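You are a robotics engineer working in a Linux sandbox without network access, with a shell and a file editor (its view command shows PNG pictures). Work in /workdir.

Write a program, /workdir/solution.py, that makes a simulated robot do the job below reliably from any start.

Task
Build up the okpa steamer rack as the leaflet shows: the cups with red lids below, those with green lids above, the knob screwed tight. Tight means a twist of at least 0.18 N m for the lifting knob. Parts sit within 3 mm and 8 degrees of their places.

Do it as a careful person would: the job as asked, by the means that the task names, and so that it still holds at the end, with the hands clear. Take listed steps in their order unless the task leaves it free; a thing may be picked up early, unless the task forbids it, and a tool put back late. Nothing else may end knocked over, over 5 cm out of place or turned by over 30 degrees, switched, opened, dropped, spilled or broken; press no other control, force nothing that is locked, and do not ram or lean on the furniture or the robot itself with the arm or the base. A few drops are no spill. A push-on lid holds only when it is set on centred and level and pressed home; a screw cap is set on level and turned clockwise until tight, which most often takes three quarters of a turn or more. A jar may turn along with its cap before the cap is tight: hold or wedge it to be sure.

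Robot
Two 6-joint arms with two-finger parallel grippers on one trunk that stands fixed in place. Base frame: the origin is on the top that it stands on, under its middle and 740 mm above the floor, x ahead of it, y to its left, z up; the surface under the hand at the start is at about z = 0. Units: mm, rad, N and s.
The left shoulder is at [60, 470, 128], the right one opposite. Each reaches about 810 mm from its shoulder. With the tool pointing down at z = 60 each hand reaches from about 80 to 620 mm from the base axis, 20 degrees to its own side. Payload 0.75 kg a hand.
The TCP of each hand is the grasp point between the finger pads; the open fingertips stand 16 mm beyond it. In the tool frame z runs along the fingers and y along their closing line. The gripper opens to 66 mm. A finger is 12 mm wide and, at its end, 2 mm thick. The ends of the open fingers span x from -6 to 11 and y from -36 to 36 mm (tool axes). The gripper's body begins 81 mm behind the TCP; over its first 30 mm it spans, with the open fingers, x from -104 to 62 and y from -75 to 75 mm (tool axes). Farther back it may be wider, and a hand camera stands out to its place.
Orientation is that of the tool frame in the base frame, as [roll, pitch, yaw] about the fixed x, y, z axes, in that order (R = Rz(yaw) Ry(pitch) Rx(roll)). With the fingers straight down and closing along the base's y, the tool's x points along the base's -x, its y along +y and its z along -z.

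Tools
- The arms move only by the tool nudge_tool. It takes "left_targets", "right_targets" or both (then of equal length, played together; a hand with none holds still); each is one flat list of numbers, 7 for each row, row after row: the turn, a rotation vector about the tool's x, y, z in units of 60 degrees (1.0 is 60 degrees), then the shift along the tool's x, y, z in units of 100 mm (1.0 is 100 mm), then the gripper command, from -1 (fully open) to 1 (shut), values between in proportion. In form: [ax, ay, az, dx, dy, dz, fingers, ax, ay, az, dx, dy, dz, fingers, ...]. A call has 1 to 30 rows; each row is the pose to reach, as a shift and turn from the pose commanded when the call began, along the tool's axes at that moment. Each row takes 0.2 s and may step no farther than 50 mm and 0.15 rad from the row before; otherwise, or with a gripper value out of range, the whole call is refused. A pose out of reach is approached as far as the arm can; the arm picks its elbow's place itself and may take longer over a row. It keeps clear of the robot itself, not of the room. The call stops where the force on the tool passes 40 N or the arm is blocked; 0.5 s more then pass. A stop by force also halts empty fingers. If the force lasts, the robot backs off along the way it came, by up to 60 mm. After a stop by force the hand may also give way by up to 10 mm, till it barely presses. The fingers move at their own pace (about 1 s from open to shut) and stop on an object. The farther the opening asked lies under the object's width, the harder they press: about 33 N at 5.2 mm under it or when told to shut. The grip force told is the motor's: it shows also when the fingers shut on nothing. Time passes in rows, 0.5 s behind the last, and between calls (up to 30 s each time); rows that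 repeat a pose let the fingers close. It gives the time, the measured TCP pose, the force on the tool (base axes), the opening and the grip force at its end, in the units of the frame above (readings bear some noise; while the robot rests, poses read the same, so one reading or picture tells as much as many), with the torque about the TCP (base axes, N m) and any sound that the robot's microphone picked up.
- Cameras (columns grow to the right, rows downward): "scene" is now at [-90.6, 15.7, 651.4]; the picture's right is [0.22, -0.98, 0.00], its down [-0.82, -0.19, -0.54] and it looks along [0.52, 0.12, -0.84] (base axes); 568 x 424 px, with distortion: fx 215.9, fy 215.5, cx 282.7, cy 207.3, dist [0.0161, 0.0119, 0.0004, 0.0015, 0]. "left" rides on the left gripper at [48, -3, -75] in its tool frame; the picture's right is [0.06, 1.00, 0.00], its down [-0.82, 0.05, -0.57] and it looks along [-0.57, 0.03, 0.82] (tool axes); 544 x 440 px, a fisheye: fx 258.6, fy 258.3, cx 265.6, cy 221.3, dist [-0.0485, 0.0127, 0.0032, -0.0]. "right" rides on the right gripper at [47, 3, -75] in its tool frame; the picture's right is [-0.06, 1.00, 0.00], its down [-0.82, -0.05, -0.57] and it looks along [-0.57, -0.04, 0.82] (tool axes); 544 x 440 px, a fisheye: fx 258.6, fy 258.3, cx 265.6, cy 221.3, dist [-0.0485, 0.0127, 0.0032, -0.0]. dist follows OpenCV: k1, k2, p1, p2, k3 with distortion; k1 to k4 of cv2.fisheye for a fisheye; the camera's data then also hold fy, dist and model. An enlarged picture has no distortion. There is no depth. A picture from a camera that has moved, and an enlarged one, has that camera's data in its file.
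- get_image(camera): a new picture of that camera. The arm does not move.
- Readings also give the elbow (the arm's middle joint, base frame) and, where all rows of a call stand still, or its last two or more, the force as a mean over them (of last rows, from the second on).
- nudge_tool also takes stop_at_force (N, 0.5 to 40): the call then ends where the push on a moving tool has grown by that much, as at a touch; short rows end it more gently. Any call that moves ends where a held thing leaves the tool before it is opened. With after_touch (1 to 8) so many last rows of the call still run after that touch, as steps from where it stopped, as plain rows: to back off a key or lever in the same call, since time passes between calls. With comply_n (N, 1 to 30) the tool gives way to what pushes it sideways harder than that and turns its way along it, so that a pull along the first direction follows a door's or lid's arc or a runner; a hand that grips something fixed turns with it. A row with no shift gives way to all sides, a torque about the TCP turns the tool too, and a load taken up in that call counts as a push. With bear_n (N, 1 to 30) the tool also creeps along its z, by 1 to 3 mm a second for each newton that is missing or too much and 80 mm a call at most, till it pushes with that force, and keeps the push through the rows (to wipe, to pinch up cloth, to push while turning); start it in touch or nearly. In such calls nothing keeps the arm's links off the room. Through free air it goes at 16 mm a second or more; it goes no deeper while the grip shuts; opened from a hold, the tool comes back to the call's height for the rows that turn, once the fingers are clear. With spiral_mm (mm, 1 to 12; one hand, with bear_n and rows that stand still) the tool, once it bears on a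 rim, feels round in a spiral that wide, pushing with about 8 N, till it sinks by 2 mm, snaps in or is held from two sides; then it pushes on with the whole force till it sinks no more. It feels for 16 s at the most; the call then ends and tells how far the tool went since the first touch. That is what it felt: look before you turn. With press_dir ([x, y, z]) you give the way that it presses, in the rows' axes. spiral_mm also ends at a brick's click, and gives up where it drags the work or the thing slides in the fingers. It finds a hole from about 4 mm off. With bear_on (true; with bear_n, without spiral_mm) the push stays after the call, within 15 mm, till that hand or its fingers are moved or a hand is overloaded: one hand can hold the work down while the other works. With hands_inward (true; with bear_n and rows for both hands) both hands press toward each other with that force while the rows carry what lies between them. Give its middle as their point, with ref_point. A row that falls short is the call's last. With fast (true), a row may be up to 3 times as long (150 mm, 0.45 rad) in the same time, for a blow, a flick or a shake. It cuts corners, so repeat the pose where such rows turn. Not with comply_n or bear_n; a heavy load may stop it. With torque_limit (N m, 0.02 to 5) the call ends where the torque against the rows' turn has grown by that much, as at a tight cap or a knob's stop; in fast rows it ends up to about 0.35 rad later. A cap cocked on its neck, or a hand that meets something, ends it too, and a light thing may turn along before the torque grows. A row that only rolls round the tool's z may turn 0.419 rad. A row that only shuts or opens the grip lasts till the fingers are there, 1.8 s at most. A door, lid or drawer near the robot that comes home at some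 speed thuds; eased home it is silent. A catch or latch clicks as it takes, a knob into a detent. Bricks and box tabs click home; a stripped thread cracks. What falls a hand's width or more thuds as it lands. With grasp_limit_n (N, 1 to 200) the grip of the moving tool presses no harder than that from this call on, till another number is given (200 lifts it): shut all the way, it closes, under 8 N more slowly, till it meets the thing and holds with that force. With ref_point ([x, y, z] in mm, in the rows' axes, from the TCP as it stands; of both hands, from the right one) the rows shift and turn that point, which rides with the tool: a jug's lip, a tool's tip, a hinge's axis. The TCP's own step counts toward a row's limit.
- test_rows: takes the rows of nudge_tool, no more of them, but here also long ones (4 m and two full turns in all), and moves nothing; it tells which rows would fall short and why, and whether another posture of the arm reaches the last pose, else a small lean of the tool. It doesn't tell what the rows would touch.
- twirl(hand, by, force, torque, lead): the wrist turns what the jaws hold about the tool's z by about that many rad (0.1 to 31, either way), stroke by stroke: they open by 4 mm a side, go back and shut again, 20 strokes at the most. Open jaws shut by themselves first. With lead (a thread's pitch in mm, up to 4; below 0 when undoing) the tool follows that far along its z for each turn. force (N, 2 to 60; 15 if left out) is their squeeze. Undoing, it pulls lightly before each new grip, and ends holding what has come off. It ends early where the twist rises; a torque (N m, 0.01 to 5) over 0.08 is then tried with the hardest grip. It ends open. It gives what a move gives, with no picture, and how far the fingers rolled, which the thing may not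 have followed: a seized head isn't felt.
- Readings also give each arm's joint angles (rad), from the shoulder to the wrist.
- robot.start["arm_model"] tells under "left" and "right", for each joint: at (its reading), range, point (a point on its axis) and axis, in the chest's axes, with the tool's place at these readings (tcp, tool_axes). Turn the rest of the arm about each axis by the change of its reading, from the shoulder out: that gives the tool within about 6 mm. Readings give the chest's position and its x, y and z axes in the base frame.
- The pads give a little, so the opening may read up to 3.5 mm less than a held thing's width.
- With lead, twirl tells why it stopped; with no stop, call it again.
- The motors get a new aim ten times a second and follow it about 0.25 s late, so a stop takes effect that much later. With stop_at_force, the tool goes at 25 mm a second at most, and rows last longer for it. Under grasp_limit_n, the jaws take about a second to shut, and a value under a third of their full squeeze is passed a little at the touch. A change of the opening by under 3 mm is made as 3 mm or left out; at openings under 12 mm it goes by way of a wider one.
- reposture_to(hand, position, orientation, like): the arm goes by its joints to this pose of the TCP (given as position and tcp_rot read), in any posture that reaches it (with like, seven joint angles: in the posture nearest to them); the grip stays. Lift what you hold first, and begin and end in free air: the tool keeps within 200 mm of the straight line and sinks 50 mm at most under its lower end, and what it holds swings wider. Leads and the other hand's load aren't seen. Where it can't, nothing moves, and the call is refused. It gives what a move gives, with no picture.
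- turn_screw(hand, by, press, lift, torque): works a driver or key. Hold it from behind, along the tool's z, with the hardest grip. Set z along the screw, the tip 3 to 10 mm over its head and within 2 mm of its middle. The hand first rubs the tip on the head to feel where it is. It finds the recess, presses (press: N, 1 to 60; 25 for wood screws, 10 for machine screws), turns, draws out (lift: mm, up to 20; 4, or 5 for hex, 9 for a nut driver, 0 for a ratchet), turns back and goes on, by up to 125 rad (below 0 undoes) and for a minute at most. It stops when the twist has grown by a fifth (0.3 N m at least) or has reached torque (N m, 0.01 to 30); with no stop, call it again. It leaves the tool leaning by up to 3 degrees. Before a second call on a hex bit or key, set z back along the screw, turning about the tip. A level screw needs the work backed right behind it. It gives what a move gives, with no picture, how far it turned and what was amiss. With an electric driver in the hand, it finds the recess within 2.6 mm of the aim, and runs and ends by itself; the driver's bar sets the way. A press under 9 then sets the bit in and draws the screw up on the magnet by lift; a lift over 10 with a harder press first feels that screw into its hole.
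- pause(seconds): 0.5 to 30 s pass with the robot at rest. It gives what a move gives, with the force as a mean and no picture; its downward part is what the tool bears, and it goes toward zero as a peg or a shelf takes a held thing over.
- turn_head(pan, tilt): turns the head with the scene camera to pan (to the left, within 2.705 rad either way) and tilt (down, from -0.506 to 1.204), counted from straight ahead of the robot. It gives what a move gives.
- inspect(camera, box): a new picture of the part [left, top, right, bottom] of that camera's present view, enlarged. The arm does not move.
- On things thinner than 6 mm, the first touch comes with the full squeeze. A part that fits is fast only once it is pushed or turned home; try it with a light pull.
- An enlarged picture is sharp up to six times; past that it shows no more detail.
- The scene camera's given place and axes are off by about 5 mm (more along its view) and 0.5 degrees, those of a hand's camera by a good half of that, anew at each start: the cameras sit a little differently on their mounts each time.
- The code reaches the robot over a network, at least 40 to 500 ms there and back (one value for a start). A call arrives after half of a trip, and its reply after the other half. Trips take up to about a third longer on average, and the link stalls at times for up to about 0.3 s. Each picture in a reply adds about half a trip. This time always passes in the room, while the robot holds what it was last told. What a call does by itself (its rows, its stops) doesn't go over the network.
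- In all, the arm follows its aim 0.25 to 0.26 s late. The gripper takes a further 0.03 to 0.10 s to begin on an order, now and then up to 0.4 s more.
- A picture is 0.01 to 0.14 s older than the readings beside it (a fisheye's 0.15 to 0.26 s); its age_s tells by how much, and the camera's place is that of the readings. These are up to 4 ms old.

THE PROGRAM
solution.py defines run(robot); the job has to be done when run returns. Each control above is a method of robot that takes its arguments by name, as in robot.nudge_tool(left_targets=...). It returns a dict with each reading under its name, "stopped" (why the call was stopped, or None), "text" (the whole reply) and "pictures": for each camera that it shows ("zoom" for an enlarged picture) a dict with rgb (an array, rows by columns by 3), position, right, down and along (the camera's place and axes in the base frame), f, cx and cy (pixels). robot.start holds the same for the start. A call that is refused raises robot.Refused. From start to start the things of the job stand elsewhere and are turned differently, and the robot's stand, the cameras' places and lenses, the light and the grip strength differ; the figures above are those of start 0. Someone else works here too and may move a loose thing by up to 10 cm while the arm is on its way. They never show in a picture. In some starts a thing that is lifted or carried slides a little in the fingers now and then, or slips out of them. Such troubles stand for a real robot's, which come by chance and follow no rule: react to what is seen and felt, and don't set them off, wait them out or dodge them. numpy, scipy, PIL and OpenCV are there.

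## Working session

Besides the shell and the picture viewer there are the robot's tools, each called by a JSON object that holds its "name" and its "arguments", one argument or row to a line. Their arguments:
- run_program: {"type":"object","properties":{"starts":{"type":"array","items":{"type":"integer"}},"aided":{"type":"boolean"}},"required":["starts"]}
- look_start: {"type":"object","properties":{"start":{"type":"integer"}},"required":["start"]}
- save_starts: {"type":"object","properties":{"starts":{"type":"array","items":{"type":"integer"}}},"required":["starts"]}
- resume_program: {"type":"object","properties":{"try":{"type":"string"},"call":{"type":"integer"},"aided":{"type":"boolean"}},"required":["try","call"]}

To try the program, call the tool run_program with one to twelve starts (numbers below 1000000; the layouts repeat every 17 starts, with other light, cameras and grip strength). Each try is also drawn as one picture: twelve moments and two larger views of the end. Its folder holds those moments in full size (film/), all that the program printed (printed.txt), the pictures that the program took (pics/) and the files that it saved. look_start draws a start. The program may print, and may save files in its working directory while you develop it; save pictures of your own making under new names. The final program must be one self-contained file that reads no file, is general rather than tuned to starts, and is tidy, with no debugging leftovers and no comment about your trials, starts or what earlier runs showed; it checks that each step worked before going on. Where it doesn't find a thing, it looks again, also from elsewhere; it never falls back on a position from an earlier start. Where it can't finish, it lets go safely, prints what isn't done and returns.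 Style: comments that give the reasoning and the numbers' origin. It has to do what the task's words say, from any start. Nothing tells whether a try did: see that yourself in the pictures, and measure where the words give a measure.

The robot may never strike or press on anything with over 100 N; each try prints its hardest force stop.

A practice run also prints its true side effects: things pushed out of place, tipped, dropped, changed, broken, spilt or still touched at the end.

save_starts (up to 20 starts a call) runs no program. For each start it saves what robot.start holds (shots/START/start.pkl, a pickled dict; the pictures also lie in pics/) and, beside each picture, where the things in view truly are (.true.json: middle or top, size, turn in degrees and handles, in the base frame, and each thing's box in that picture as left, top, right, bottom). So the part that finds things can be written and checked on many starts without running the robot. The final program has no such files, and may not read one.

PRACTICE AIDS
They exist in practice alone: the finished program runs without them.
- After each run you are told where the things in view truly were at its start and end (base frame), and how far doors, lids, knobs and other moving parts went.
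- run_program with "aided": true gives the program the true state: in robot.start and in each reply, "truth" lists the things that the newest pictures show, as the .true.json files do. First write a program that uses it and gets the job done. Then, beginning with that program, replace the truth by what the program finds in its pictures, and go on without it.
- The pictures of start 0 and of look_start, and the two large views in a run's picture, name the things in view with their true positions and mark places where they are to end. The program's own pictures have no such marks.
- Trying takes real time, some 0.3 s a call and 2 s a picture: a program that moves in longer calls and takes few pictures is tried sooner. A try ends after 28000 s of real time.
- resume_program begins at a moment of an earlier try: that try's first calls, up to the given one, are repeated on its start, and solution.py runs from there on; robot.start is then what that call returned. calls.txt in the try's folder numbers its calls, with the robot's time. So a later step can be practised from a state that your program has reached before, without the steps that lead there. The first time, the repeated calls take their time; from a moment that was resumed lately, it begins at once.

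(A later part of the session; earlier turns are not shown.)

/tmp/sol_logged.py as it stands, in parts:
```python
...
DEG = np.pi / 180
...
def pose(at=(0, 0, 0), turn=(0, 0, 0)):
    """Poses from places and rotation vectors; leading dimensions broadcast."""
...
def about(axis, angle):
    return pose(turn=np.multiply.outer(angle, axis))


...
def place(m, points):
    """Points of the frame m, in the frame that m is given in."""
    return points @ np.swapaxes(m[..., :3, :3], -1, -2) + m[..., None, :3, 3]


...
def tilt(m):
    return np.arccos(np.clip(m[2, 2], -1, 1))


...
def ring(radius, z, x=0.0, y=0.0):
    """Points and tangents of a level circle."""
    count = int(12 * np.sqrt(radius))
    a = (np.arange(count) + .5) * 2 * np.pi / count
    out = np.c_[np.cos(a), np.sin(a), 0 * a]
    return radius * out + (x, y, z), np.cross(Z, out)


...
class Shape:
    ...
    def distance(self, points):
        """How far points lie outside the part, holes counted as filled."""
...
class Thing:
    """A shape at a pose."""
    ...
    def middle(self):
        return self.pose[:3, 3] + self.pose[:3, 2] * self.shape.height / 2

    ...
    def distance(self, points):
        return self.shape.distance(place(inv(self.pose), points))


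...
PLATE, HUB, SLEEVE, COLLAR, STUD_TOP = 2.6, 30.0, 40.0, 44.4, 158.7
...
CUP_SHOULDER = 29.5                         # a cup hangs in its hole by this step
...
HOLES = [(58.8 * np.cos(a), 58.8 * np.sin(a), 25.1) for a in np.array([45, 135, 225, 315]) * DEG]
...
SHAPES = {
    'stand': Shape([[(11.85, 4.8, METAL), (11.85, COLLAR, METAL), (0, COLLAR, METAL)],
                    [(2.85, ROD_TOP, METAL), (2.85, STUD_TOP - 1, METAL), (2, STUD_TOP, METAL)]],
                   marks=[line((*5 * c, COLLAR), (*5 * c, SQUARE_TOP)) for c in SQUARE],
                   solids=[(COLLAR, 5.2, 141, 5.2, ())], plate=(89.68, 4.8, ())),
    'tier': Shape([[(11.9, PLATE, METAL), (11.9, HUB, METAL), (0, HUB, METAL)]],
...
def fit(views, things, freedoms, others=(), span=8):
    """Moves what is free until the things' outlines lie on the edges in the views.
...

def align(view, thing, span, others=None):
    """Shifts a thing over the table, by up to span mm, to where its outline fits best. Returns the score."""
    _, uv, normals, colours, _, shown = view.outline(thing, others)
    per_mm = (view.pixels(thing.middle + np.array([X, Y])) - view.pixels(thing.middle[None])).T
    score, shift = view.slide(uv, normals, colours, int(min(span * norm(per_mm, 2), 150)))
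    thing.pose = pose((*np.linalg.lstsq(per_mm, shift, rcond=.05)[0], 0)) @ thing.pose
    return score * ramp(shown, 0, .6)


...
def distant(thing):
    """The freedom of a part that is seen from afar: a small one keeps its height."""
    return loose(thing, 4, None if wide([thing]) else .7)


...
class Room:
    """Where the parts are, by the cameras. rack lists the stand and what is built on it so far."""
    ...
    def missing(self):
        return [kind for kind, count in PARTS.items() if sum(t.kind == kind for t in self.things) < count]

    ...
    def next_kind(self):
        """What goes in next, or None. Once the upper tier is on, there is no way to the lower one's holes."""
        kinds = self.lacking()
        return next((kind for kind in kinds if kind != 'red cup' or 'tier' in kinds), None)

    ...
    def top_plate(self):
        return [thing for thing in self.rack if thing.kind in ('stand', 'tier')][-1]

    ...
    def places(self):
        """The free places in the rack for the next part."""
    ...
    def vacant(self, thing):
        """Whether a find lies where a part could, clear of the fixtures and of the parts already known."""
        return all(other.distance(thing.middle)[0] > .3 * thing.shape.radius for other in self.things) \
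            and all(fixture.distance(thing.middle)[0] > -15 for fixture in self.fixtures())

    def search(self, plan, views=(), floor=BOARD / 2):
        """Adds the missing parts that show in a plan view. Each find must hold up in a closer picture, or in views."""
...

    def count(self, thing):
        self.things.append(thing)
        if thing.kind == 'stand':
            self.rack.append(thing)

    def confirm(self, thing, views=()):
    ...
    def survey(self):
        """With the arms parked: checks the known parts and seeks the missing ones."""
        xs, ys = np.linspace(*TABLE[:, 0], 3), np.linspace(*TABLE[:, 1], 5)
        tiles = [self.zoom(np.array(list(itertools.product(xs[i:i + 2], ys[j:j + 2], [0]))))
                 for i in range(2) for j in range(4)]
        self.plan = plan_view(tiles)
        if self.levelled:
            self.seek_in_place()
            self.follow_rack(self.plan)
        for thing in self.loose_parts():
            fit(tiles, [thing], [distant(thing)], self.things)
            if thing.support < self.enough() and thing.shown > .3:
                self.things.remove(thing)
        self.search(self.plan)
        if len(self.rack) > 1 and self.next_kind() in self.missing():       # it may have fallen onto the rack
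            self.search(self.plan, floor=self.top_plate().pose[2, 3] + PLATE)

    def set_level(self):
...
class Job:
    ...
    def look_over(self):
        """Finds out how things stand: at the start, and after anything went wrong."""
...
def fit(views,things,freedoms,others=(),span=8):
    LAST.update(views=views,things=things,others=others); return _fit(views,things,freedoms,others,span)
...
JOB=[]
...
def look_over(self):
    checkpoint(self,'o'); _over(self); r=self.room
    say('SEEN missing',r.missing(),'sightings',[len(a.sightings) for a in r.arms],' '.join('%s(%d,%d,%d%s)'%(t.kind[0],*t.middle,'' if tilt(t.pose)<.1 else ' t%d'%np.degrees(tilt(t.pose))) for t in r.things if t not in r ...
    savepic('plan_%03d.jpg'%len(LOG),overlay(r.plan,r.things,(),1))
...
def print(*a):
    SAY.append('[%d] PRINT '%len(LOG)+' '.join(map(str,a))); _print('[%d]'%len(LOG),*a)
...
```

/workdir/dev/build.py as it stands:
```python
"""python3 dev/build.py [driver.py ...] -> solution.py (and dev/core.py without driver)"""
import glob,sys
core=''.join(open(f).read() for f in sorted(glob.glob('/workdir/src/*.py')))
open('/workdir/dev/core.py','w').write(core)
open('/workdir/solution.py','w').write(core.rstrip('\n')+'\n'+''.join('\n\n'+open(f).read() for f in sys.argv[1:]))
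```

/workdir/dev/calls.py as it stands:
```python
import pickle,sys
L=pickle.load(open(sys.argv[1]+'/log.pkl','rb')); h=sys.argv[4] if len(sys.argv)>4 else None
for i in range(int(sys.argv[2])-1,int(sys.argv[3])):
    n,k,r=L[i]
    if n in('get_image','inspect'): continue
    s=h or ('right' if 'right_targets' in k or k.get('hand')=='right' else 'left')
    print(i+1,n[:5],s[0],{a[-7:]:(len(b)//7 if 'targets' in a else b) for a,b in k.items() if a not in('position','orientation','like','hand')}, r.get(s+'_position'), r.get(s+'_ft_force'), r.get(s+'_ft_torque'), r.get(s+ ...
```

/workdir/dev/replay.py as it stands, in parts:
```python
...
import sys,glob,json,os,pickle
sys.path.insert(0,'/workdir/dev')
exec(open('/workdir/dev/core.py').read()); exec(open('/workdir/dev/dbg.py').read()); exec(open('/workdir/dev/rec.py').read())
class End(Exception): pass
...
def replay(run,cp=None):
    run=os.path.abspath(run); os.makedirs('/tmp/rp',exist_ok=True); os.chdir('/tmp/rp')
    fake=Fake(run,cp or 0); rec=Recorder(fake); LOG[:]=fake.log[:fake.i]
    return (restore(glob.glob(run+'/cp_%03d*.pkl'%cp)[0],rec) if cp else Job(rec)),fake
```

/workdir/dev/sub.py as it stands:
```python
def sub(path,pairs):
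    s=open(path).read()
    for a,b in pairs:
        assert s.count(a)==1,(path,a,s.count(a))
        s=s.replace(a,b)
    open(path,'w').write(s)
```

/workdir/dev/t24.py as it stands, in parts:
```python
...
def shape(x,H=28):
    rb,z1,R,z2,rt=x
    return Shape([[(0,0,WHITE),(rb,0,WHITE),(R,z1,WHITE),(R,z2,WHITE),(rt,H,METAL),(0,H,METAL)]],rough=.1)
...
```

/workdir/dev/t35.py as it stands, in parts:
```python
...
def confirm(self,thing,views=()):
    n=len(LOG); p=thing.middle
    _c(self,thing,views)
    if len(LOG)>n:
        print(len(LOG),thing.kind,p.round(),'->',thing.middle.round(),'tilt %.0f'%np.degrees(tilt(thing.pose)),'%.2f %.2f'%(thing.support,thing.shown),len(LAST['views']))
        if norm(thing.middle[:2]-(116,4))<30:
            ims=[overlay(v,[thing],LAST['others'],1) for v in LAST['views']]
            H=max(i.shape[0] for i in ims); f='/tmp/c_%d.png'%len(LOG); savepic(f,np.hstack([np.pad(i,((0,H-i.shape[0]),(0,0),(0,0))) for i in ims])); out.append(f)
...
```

View /tmp/m.png

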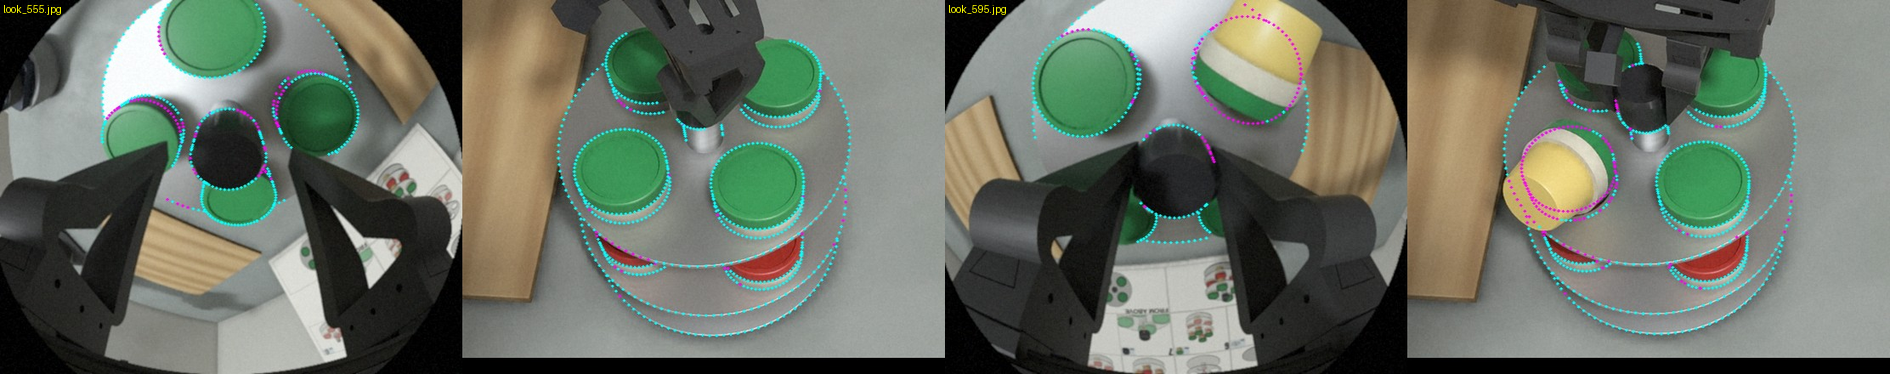

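```bash
cd /workdir && R=runs/042_start158; awk -F'[][]' '$2>=318 && $2<=372' $R/say.txt | cut -c1-200; python3 dev/calls.py $R 324 340 right | cut -c1-230; ls $R | grep -E "look_3[2-4]"
```

```text
[320] look r drift [ 0.4  0.3 -1.3] [-0.4 -0.1 -0.1] | stand 0.94 by [-0.1  0.   0.4] [-0.1 -0.  -0. ] hd -15.8 askew -1.0 true  | load 0.98 by [1.4 0.9 1.3] [ 0.3 -0.2 -0.1]
[322] dip 7 -> 7.6 [[ -0.5   1.5 176.3] | tilt 0.46,3.46 hd -0.0] [0.8, 0.7, 1.0]
[324] look r drift [-0.2  0.4 -0.9] [-0.2 -0.1 -0.1] | stand 0.92 by [ 0.1 -0.  -0.1] [ 0.1 -0.  -0. ] hd -15.9 askew -0.9 true  | load 0.97 by [ 0.2  0.5 -0.6] [-0.1  0.2 -0. ]
[325] dip 8 -> 8.8 [[  1.6   0.8 167.9] | tilt -0.22,2.54 hd 0.2] [0.6, 0.1, 1.2]
[326] trim 1 [ 1.5 -0.8] [-0.2 -0.3 -0.2] -> [ 0.7 -0.3] [ 0.   0.1 -0.2]
[327] dip 8 -> 8.5 [[ -0.9   0.6 158.2] | tilt 0.33,1.42 hd 0.1] [0.7, -0.7, 0.7]
[328] dip 8 -> 10.3 [[ -1.    0.1 147.9] | tilt 0.32,0.38 hd 0.1] [-1.4, -5.5, -1.6]
[329] trim 1 [-0.9  0.2] [ 0.1  0.3 -0.1] -> [-0.1  0.7] [-0.1 -0.3 -0. ]
[330] dip 8 -> 7.3 [[ -0.7   0.3 139.2] | tilt -0.32,-0.39 hd -0.2] [0.3, -1.9, 0.8]
[331] trim 1 [-0.7  0.7] [-0.2 -0.2  0.2] -> [0.3 0.2] [-0.1 -0.2 -0.1]
[332] dip 8 -> 8.6 [[  0.6  -0.5 129.5] | tilt -0.48,-1.44 hd 0.3] [-1.2, -5.1, 0.0]
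[334] STOP nudge_tool stopped in row 1 (right hand): the force on the tool passed its limit at 40 N (the readings are from after the stop); the commanded pose is now the measured one
[334] PRINT Looking again: the right arm stopped short: stopped in row 1 (right hand): the force on the tool passed its limit at 40 N (the readings are from after the stop); the commanded pose is now 
[348] ACCEPT? tier 0.95 [[0.3 0.1 0.4] | tilt -0.12,0.03 hd -2.0]
[349] SEEN missing [] sightings [7, 7] s(318,19,79) g(102,260,27) g(234,-179,34) g(205,-367,36) g(355,162,26 t75) k(460,-158,18)
[358] TAKE green cup left cost 1.8 at [[102.3 260.9   1.8] | tilt -0.36,-0.50 hd -126.1] lean 0 t 480 real 1197 cpu 95
[362] look l drift [-0.3 -0.2  0.2] [-0.  0. -0.] | green cup 0.99 by [-0.1 -0.1 -0.6] [-0.1  0.  -0. ]
[365] look l drift [-0.4 -0.7  0.5] [ 0.1  0.  -0. ] | green cup 1.00 by [-0.  -0.  -0.1] [-0.1  0.  -0. ]
[370] look l drift [ 0.2 -0.7 -0.6] [ 0.2 -0.   0. ] | load 0.99 by [-1.3  0.1 -1.2] [-0.  -0.6 -0. ]
[370] width 55.2
325 nudge r {'targets': 5} [321.4, 25.6, 191.3] [0.6, 0.1, 1.2] [-0.1, 0.09, -0.1] 23.4 33.2 []
326 nudge r {'targets': 3} [322.6, 25.3, 191.6] [0.0, 1.2, 1.3] [-0.07, 0.05, -0.09] 23.4 33.2 []
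327 nudge r {'targets': 5} [323.3, 25.9, 183.0] [0.7, -0.7, 0.7] [-0.01, 0.09, 0.0] 23.4 32.7 []
328 nudge r {'targets': 5} [323.7, 26.7, 172.6] [-1.4, -5.5, -1.6] [0.13, -0.06, 0.14] 23.4 33.6 []
329 nudge r {'targets': 3} [323.1, 26.2, 170.7] [-1.1, -1.3, -0.5] [-0.01, -0.06, -0.01] 23.4 33.1 []
330 nudge r {'targets': 5} [323.8, 26.6, 163.2] [0.3, -1.9, 0.8] [0.04, 0.03, -0.03] 23.4 33.2 []
331 nudge r {'targets': 3} [323.7, 26.9, 162.7] [-0.2, -3.9, 0.2] [-0.03, -0.05, -0.09] 23.4 33.2 []
332 nudge r {'targets': 5} [323.2, 28.3, 153.8] [-1.2, -5.1, 0.0] [-0.06, -0.03, -0.06] 23.4 33.1 []
333 nudge r {'targets': 5} [322.9, 28.6, 138.3] [-3.7, -2.1, 9.4] [-0.19, 0.19, -0.11] 23.4 33.2 []
334 nudge r {'targets': 1, 'limit_n': 200} [322.7, 29.0, 139.7] [-0.1, -1.7, -0.9] [0.2, 0.06, 0.13] 46.4 0.0 ['stops so far: 1, the hardest at 40 N', 'stopped in row 1 (right hand): the force on the tool passed its limit ']
335 pause r {'seconds': 1} [322.7, 29.0, 139.7] [0.3, -1.9, -0.4] [0.16, 0.08, 0.12] 46.4 0.1 ['stops so far: 1, the hardest at 40 N']
336 repos r {} [322.9, 29.0, 140.0] [0.9, 0.4, -0.9] [0.07, 0.04, 0.01] 46.4 0.1 ['stops so far: 1, the hardest at 40 N']
337 nudge r {'targets': 7} [322.8, 27.0, 204.8] [-0.6, -0.3, -4.7] [0.15, -0.06, 0.1] 46.4 0.1 ['stops so far: 1, the hardest at 40 N']
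338 nudge r {'targets': 19} [335.8, -469.5, 262.1] [6.8, 1.1, 2.2] [-0.02, -0.23, -0.03] 46.4 0.0 ['stops so far: 1, the hardest at 40 N']
339 pause r {'seconds': 1} [335.5, -469.6, 261.9] [6.0, 0.3, 1.6] [-0.06, -0.15, -0.01] 46.4 0.0 ['stops so far: 1, the hardest at 40 N']
look_320.jpg
look_324.jpg
```

```bash
cd /workdir && rm -rf /tmp/src_040 && cp -r src /tmp/src_040 && PYTHONPATH=$PYTHONPATH:dev python3 - <<'E'
from sub import sub
sub('src/c_vision.py',[('''def align(view, thing, span, others=None):''','''def perches(cup):
    """Poses of a cup that lies askew in a hole, against its right pose there: at each lean, as deep as it can sink."""
    rim = ring(HOLES[0][2], CUP_SHOULDER)[0]
    middles = np.stack(np.meshgrid(np.arange(-20, 21, 2), 0, CUP_SHOULDER + np.arange(38, -5, -1)), -1)[0]
    poses = []
    for lean in np.arange(15, 181, 15) * DEG:
        tries = pose(middles, lean * Y) @ pose(-cup.height / 2 * Z)
        depths = (cup.distance(place(inv(tries), rim)).min(-1) > 0).cumprod(1).sum(1)
        poses += list(about(Z, np.arange(0, 360, 15) * DEG) @ tries[depths.argmax(), depths.max() - 1])
    return np.array(poses)


def align(view, thing, span, others=None):''')])
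sub('src/e_room.py',[('''        """Whether a find lies where a part could, clear of the fixtures and of the parts already known."""
        return all(other.distance(thing.middle)[0] > .3 * thing.shape.radius for other in self.things) \\
''','''        """Whether a find lies where a part could: clear of the fixtures and the known parts, or in a tier's hole."""
        others = [other for other in self.things if other.kind != 'tier' or other not in self.rack]
        return all(other.distance(thing.middle)[0] > .3 * thing.shape.radius for other in others) \\
'''),
('''    def count(self, thing):''','''    def search_rack(self, kind):
        """A missing part may have fallen onto the rack, and a cup may then lie askew in a free hole."""
        for hole in self.places() if 'cup' in kind else ():
            probes = [Thing(SHAPES[kind], at, kind) for at in hole @ perches(SHAPES[kind])]
            for probe in sorted(probes, key=lambda probe: -align(self.plan, probe, 8, self.things))[:3]:
                self.confirm(probe)
        self.search(self.plan, floor=self.top_plate().pose[2, 3] + PLATE)

    def count(self, thing):'''),
('''        if len(self.rack) > 1 and self.next_kind() in self.missing():       # it may have fallen onto the rack
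            self.search(self.plan, floor=self.top_plate().pose[2, 3] + PLATE)
''','''        if len(self.rack) > 1 and self.next_kind() in self.missing():
            self.search_rack(self.next_kind())
''')])
E
python3 dev/build.py dev/dbg.py dev/rec.py dev/x8.py; cp solution.py /tmp/sol_logged.py; cp /tmp/sol_clean_040.py solution.py
cat > /tmp/t3.py <<'E'
import sys,time; sys.path.insert(0,'/workdir/dev')
from replay import *; import replay as RP
t=time.process_time(); ps=perches(SHAPES['green cup']); print(time.process_time()-t, ps.shape)
for m in ps[::24]: print('%4.0f'%np.degrees(tilt(m)), (Thing(SHAPES['green cup'],m).middle-CUP_SHOULDER*Z).round(1),end=';')
job,fake=replay('/workdir/runs/042_start165', 604); RP.JOB[:]=[job]; room=job.room
def sr(self,kind):
    for hole in self.places():
        t=time.process_time()
        probes=[Thing(SHAPES[kind],at,kind) for at in hole@perches(SHAPES[kind])]
        sc=sorted(((align(self.plan,p,8,self.things),i) for i,p in enumerate(probes)),reverse=True)
        print('\nhole',hole[:3,3].round(),'stand',self.rack[0].pose[:3,3].round(1),time.process_time()-t)
        for s,i in sc[:6]:
            p=probes[i]; a=(p.middle.round(1),np.degrees(tilt(p.pose)).round())
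            for span in (12,4): fit([self.plan],[p],[distant(p)],self.things,span)
            print('%.2f'%s,a,'->',p.middle.round(1),np.degrees(tilt(p.pose)).round(),'%.2f %.2f'%(p.support,p.shown))
    raise End()
Room.search_rack=sr
try: job.look_over()
except End as e: print(e)
E
python3 /tmp/t3.py
```

```text
0.06740598899999994 (288, 4, 4)
  15 [2. 0. 8.];  30 [ 4.  0. 15.];  45 [ 4.  0. 16.];  60 [ 2.  0. 19.];  75 [-2.  0. 22.];  90 [-10.   0.  22.]; 105 [-12.   0.  21.]; 120 [-12.   0.  23.]; 135 [-12.   0.  27.]; 150 [-6.  0. 28.]; 165 [ 0.  0. 28.]; 180 [-20.   0.  26.];[615] ACCEPT? green cup 0.26 [[0.6 0.  3.6] | tilt 0.53,0.42 hd 0.0]

hole [230. 137.  87.] stand [267.8  92.1  -0.7] 2.4760511990000005
0.83 (array([217.6, 140.9, 137.3]), np.float64(105.0)) -> [218.1 141.8 136.5] 108.0 0.91 1.00
0.74 (array([216.6, 141.9, 139.3]), np.float64(120.0)) -> [217.6 141.6 137.2] 108.0 0.90 1.00
0.66 (array([218.1, 139.8, 137.3]), np.float64(105.0)) -> [217.8 141.6 137. ] 108.0 0.89 1.00
0.63 (array([217.9, 141.8, 137.3]), np.float64(105.0)) -> [218.1 141.8 136.5] 108.0 0.90 1.00
0.62 (array([219.5, 141.2, 138.3]), np.float64(90.0)) -> [218.  141.7 136.6] 108.0 0.91 1.00
0.62 (array([216. , 140.8, 139.3]), np.float64(120.0)) -> [217.3 141.6 137.6] 109.0 0.89 1.00
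```

```bash
cd /workdir && sed -i 's/for lean in np.arange(15, 181, 15) \* DEG:/for lean in np.arange(15, 180, 15) * DEG:/' src/c_vision.py && echo "RESUME='/workdir/runs/042_start165/cp_604o.pkl'" > dev/x17.py && python3 dev/build.py dev/dbg.py dev/rec.py dev/x8.py dev/x17.py
```

```text
(no output)
```

{"name": "resume_program", "arguments": {
  "try": "042_start165",
  "call": 604
}}

```text
start 165: the program ran to its end; ended at 995 s after 69 calls; force stops 0; side effects: none; picture: runs/043_start165/film.png
truly, at the start (base frame, mm): steamer stand middle [271.0, 97.0, 80.0], turned 176.0 degrees; steamer tier middle [396.0, 396.0, 24.0], turned 93.0 degrees; red okpa cup middle [204.0, 465.0, 35.0], turned 103.0 degrees; red okpa cup middle [20.0, -296.0, 26.0], turned 34.0 degrees; red okpa cup middle [66.0, 237.0, 26.0], turned 124.0 degrees; red okpa cup middle [444.0, -90.0, 25.0], turned -176.0 degrees; steamer tier middle [485.0, -333.0, 24.0], turned 95.0 degrees; green okpa cup middle [261.0, -362.0, 35.0], turned 149.0 degrees; green okpa cup middle [238.0, 379.0, 35.0], turned 130.0 degrees; green okpa cup middle [258.0, -261.0, 35.0], turned -175.0 degrees; green okpa cup middle [482.0, -22.0, 26.0], turned -22.0 degrees; spacer sleeve middle [325.0, 266.0, 29.0], turned 6.0 degrees; lifting knob middle [499.0, 116.0, 14.0], turned 27.0 degrees; right cup board middle [355.0, -281.0, 5.0], turned -91.0 degrees; steamer leaflet middle [647.0, 47.0, 133.0], turned -89.0 degrees; left cup board middle [360.0, 365.0, 5.0], turned -90.0 degrees
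truly, at the end (base frame, mm): steamer stand middle [273.0, 96.0, 80.0], turned 175.0 degrees; steamer tier middle [273.0, 96.0, 60.0], turned 85.0 degrees; red okpa cup middle [228.0, 58.0, 44.0], turned -112.0 degrees; red okpa cup middle [236.0, 142.0, 44.0], turned 139.0 degrees; red okpa cup middle [310.0, 51.0, 44.0], turned -161.0 degrees; steamer tier middle [273.0, 96.0, 130.0], turned 175.0 degrees; green okpa cup middle [311.0, 52.0, 114.0], turned 139.0 degrees; green okpa cup middle [235.0, 142.0, 114.0], turned 169.0 degrees; green okpa cup middle [318.0, 134.0, 114.0], turned -133.0 degrees; green okpa cup middle [228.0, 57.0, 114.0], turned -2.0 degrees; lifting knob middle [273.0, 96.0, 159.0], turned -30.0 degrees; left cup board middle [360.0, 365.0, 5.0], turned -90.0 degrees; yellow t-shirt middle [300.0, 644.0, 35.0], its own corners (two of the hem, then the upper outer ends) [[295.0, 563.0, 2.0], [277.0, 639.0, 1.0], [398.0, 661.0, 1.0], [227.0, 583.0, 3.0]], the middle of its top edge [352.0, 736.0, 2.0], 17% lying open; right cup board middle [355.0, -281.0, 5.0], turned -91.0 degrees
[69] The rack is built and its knob is tight.
[69] real 2564 cpu 41
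```

```bash
cd /workdir && cp /tmp/sol_clean_040.py solution.py; R=$(ls -d runs/043*); cut -c1-190 $R/say.txt | head -60
```

```text
[11] ACCEPT? green cup 0.27 [[ 0.6 -0.   3.8] | tilt 0.52,0.54 hd 0.0]
[15] SEEN missing [] sightings [7, 7] s(267,91,78) g(218,141,136 t107)
[15] TAKE green cup left cost 13.3 at [[195.2 150.6 144. ] | tilt 50.86,-20.09 hd 158.4] lean -123 t 879 real 2320 cpu 29
[21] look l drift [ 0.3 -0.1  0.8] [-0.1 -0.3 -0. ] | green cup 0.88 by [ 0.3 -0.  -0.2] [0.7 1.4 0.5]
[24] look l drift [ 1.2 -0.2  0.1] [ 0. -0.  0.] | green cup 0.81 by [-0.  -0.   0.1] [-0.  -0.2  0.2]
[29] look l drift [1.1 0.1 0.6] [ 0. -0.  0.] | load 0.86 by [ 0.9 -0.3 -0.4] [-0.2  0.1  0.2]
[29] width 55.5
[34] look l drift [ 1.5 -1.6  1.4] [-0.2  0.1 -0.1] | load 0.97 by [ 0.1 -1.6 -0.9] [-0.2  1.1  0.2]
[39] look l drift [ 0.8 -1.7  1. ] [-0.3  0.1 -0. ] | green cup 0.99 by [ 2.8 -2.4 -0.6] [0.3 0.2 1.4]
[39] TAKE green cup left cost 4.0 at [[137.9 222.7  18.6] | tilt -38.09,-40.17 hd -133.5] lean 45 t 949 real 2450 cpu 32
[44] look l drift [-0.  -0.6  0.4] [-0.  0. -0.] | green cup 0.95 by [ 0.3  1.3 -0.6] [ 0.6 -0.7 -0.3]
[47] look l drift [-0.2 -0.4  0.3] [ 0. -0. -0.] | green cup 0.93 by [ 0.   0.  -0.1] [-0.   0.1  0. ]
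[49] trim 1 [-0.8 -1.8] [-0.4  0.3 -0.2] -> [-0.  -0.4] [ 0.1  0.  -0.1]
[53] look l drift [0. 0. 0.] [-0.  0.  0.] | load 0.97 by [ 0.   0.4 -0.8] [-0.1 -0.2  0.2]
[53] width 55.0
[57] look l drift [ 1.1 -1.   0.8] [-0.  -0.1  0.2] | stand 0.85 by [0.  0.  0.1] [-0. -0. -0.] hd -5.3 askew 0.2 true  | load 0.90 by [-1.6 -0.6  0.3] [-0.2 -0.5 -0.2]
[60] look l drift [ 1.5 -0.5  0.3] [-0.1 -0.1  0.2] | stand 0.87 by [-0.1  0.   0. ] [0. 0. 0.] hd -5.3 askew 0.1 true  | load 0.89 by [0.2 0.6 0.7] [-0.   0.1 -0.2]
[63] look l drift [ 1.5 -1.   0.8] [-0.2 -0.2  0.2] | stand 0.89 by [0.1 0.1 0. ] [ 0.  -0.  -0.2] hd -5.5 askew 0.5 true  | load 0.83 by [-0.5 -0.3  0.2] [-0.1  0.2 -0.2]
[67] look l drift [ 0.2 -0.4  0.8] [-0.2 -0.2  0.5] | stand 0.89 by [-0.1 -0.1 -0. ] [-0.   0.1  0. ] hd -5.4 askew 0.4 true  | green cup 0.96 by [ 0.8  1.2 -0.2] [-0.1 -0.2 -0. ]
[67] ACCEPT? green cup 0.96 [[ 1.3 -0.7 -0.1] | tilt 0.03,0.30 hd -105.0]
[69] PRINT The rack is built and its knob is tight.
[69] PRINT real 2564 cpu 41
```

```bash
cd /workdir && python3 dev/build.py && wc -l solution.py && awk 'length>120' solution.py | wc -l && grep -n -i -E "pickle|say\(|truth|open\(|imwrite|trial|start [0-9]" solution.py | head; diff /tmp/sol_clean_040.py solution.py; python3 -m py_compile solution.py && echo ok
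```

```text
1862 solution.py
0
572a573,584
> def perches(cup):
>     """Poses of a cup that lies askew in a hole, against its right pose there: at each lean, as deep as it can sink."""
>     rim = ring(HOLES[0][2], CUP_SHOULDER)[0]
>     middles = np.stack(np.meshgrid(np.arange(-20, 21, 2), 0, CUP_SHOULDER + np.arange(38, -5, -1)), -1)[0]
>     poses = []
>     for lean in np.arange(15, 180, 15) * DEG:
>         tries = pose(middles, lean * Y) @ pose(-cup.height / 2 * Z)
>         depths = (cup.distance(place(inv(tries), rim)).min(-1) > 0).cumprod(1).sum(1)
>         poses += list(about(Z, np.arange(0, 360, 15) * DEG) @ tries[depths.argmax(), depths.max() - 1])
>     return np.array(poses)
> 
> 
1080,1081c1092,1094
<         """Whether a find lies where a part could, clear of the fixtures and of the parts already known."""
<         return all(other.distance(thing.middle)[0] > .3 * thing.shape.radius for other in self.things) \
---
>         """Whether a find lies where a part could: clear of the fixtures and the known parts, or in a tier's hole."""
>         others = [other for other in self.things if other.kind != 'tier' or other not in self.rack]
>         return all(other.distance(thing.middle)[0] > .3 * thing.shape.radius for other in others) \
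1094a1108,1115
>     def search_rack(self, kind):
>         """A missing part may have fallen onto the rack, and a cup may then lie askew in a free hole."""
>         for hole in self.places() if 'cup' in kind else ():
>             probes = [Thing(SHAPES[kind], at, kind) for at in hole @ perches(SHAPES[kind])]
>             for probe in sorted(probes, key=lambda probe: -align(self.plan, probe, 8, self.things))[:3]:
>                 self.confirm(probe)
>         self.search(self.plan, floor=self.top_plate().pose[2, 3] + PLATE)
> 
1214,1215c1235,1236
<         if len(self.rack) > 1 and self.next_kind() in self.missing():       # it may have fallen onto the rack
<             self.search(self.plan, floor=self.top_plate().pose[2, 3] + PLATE)
---
>         if len(self.rack) > 1 and self.next_kind() in self.missing():
>             self.search_rack(self.next_kind())
ok
```

```bash
cd /workdir && cp solution.py /tmp/sol_clean_044.py && rm -rf /tmp/src_044 && cp -r src /tmp/src_044 && md5sum solution.py
```

```text
33096da1e5a775fe6dc51e28e21ac2c7  solution.py
```

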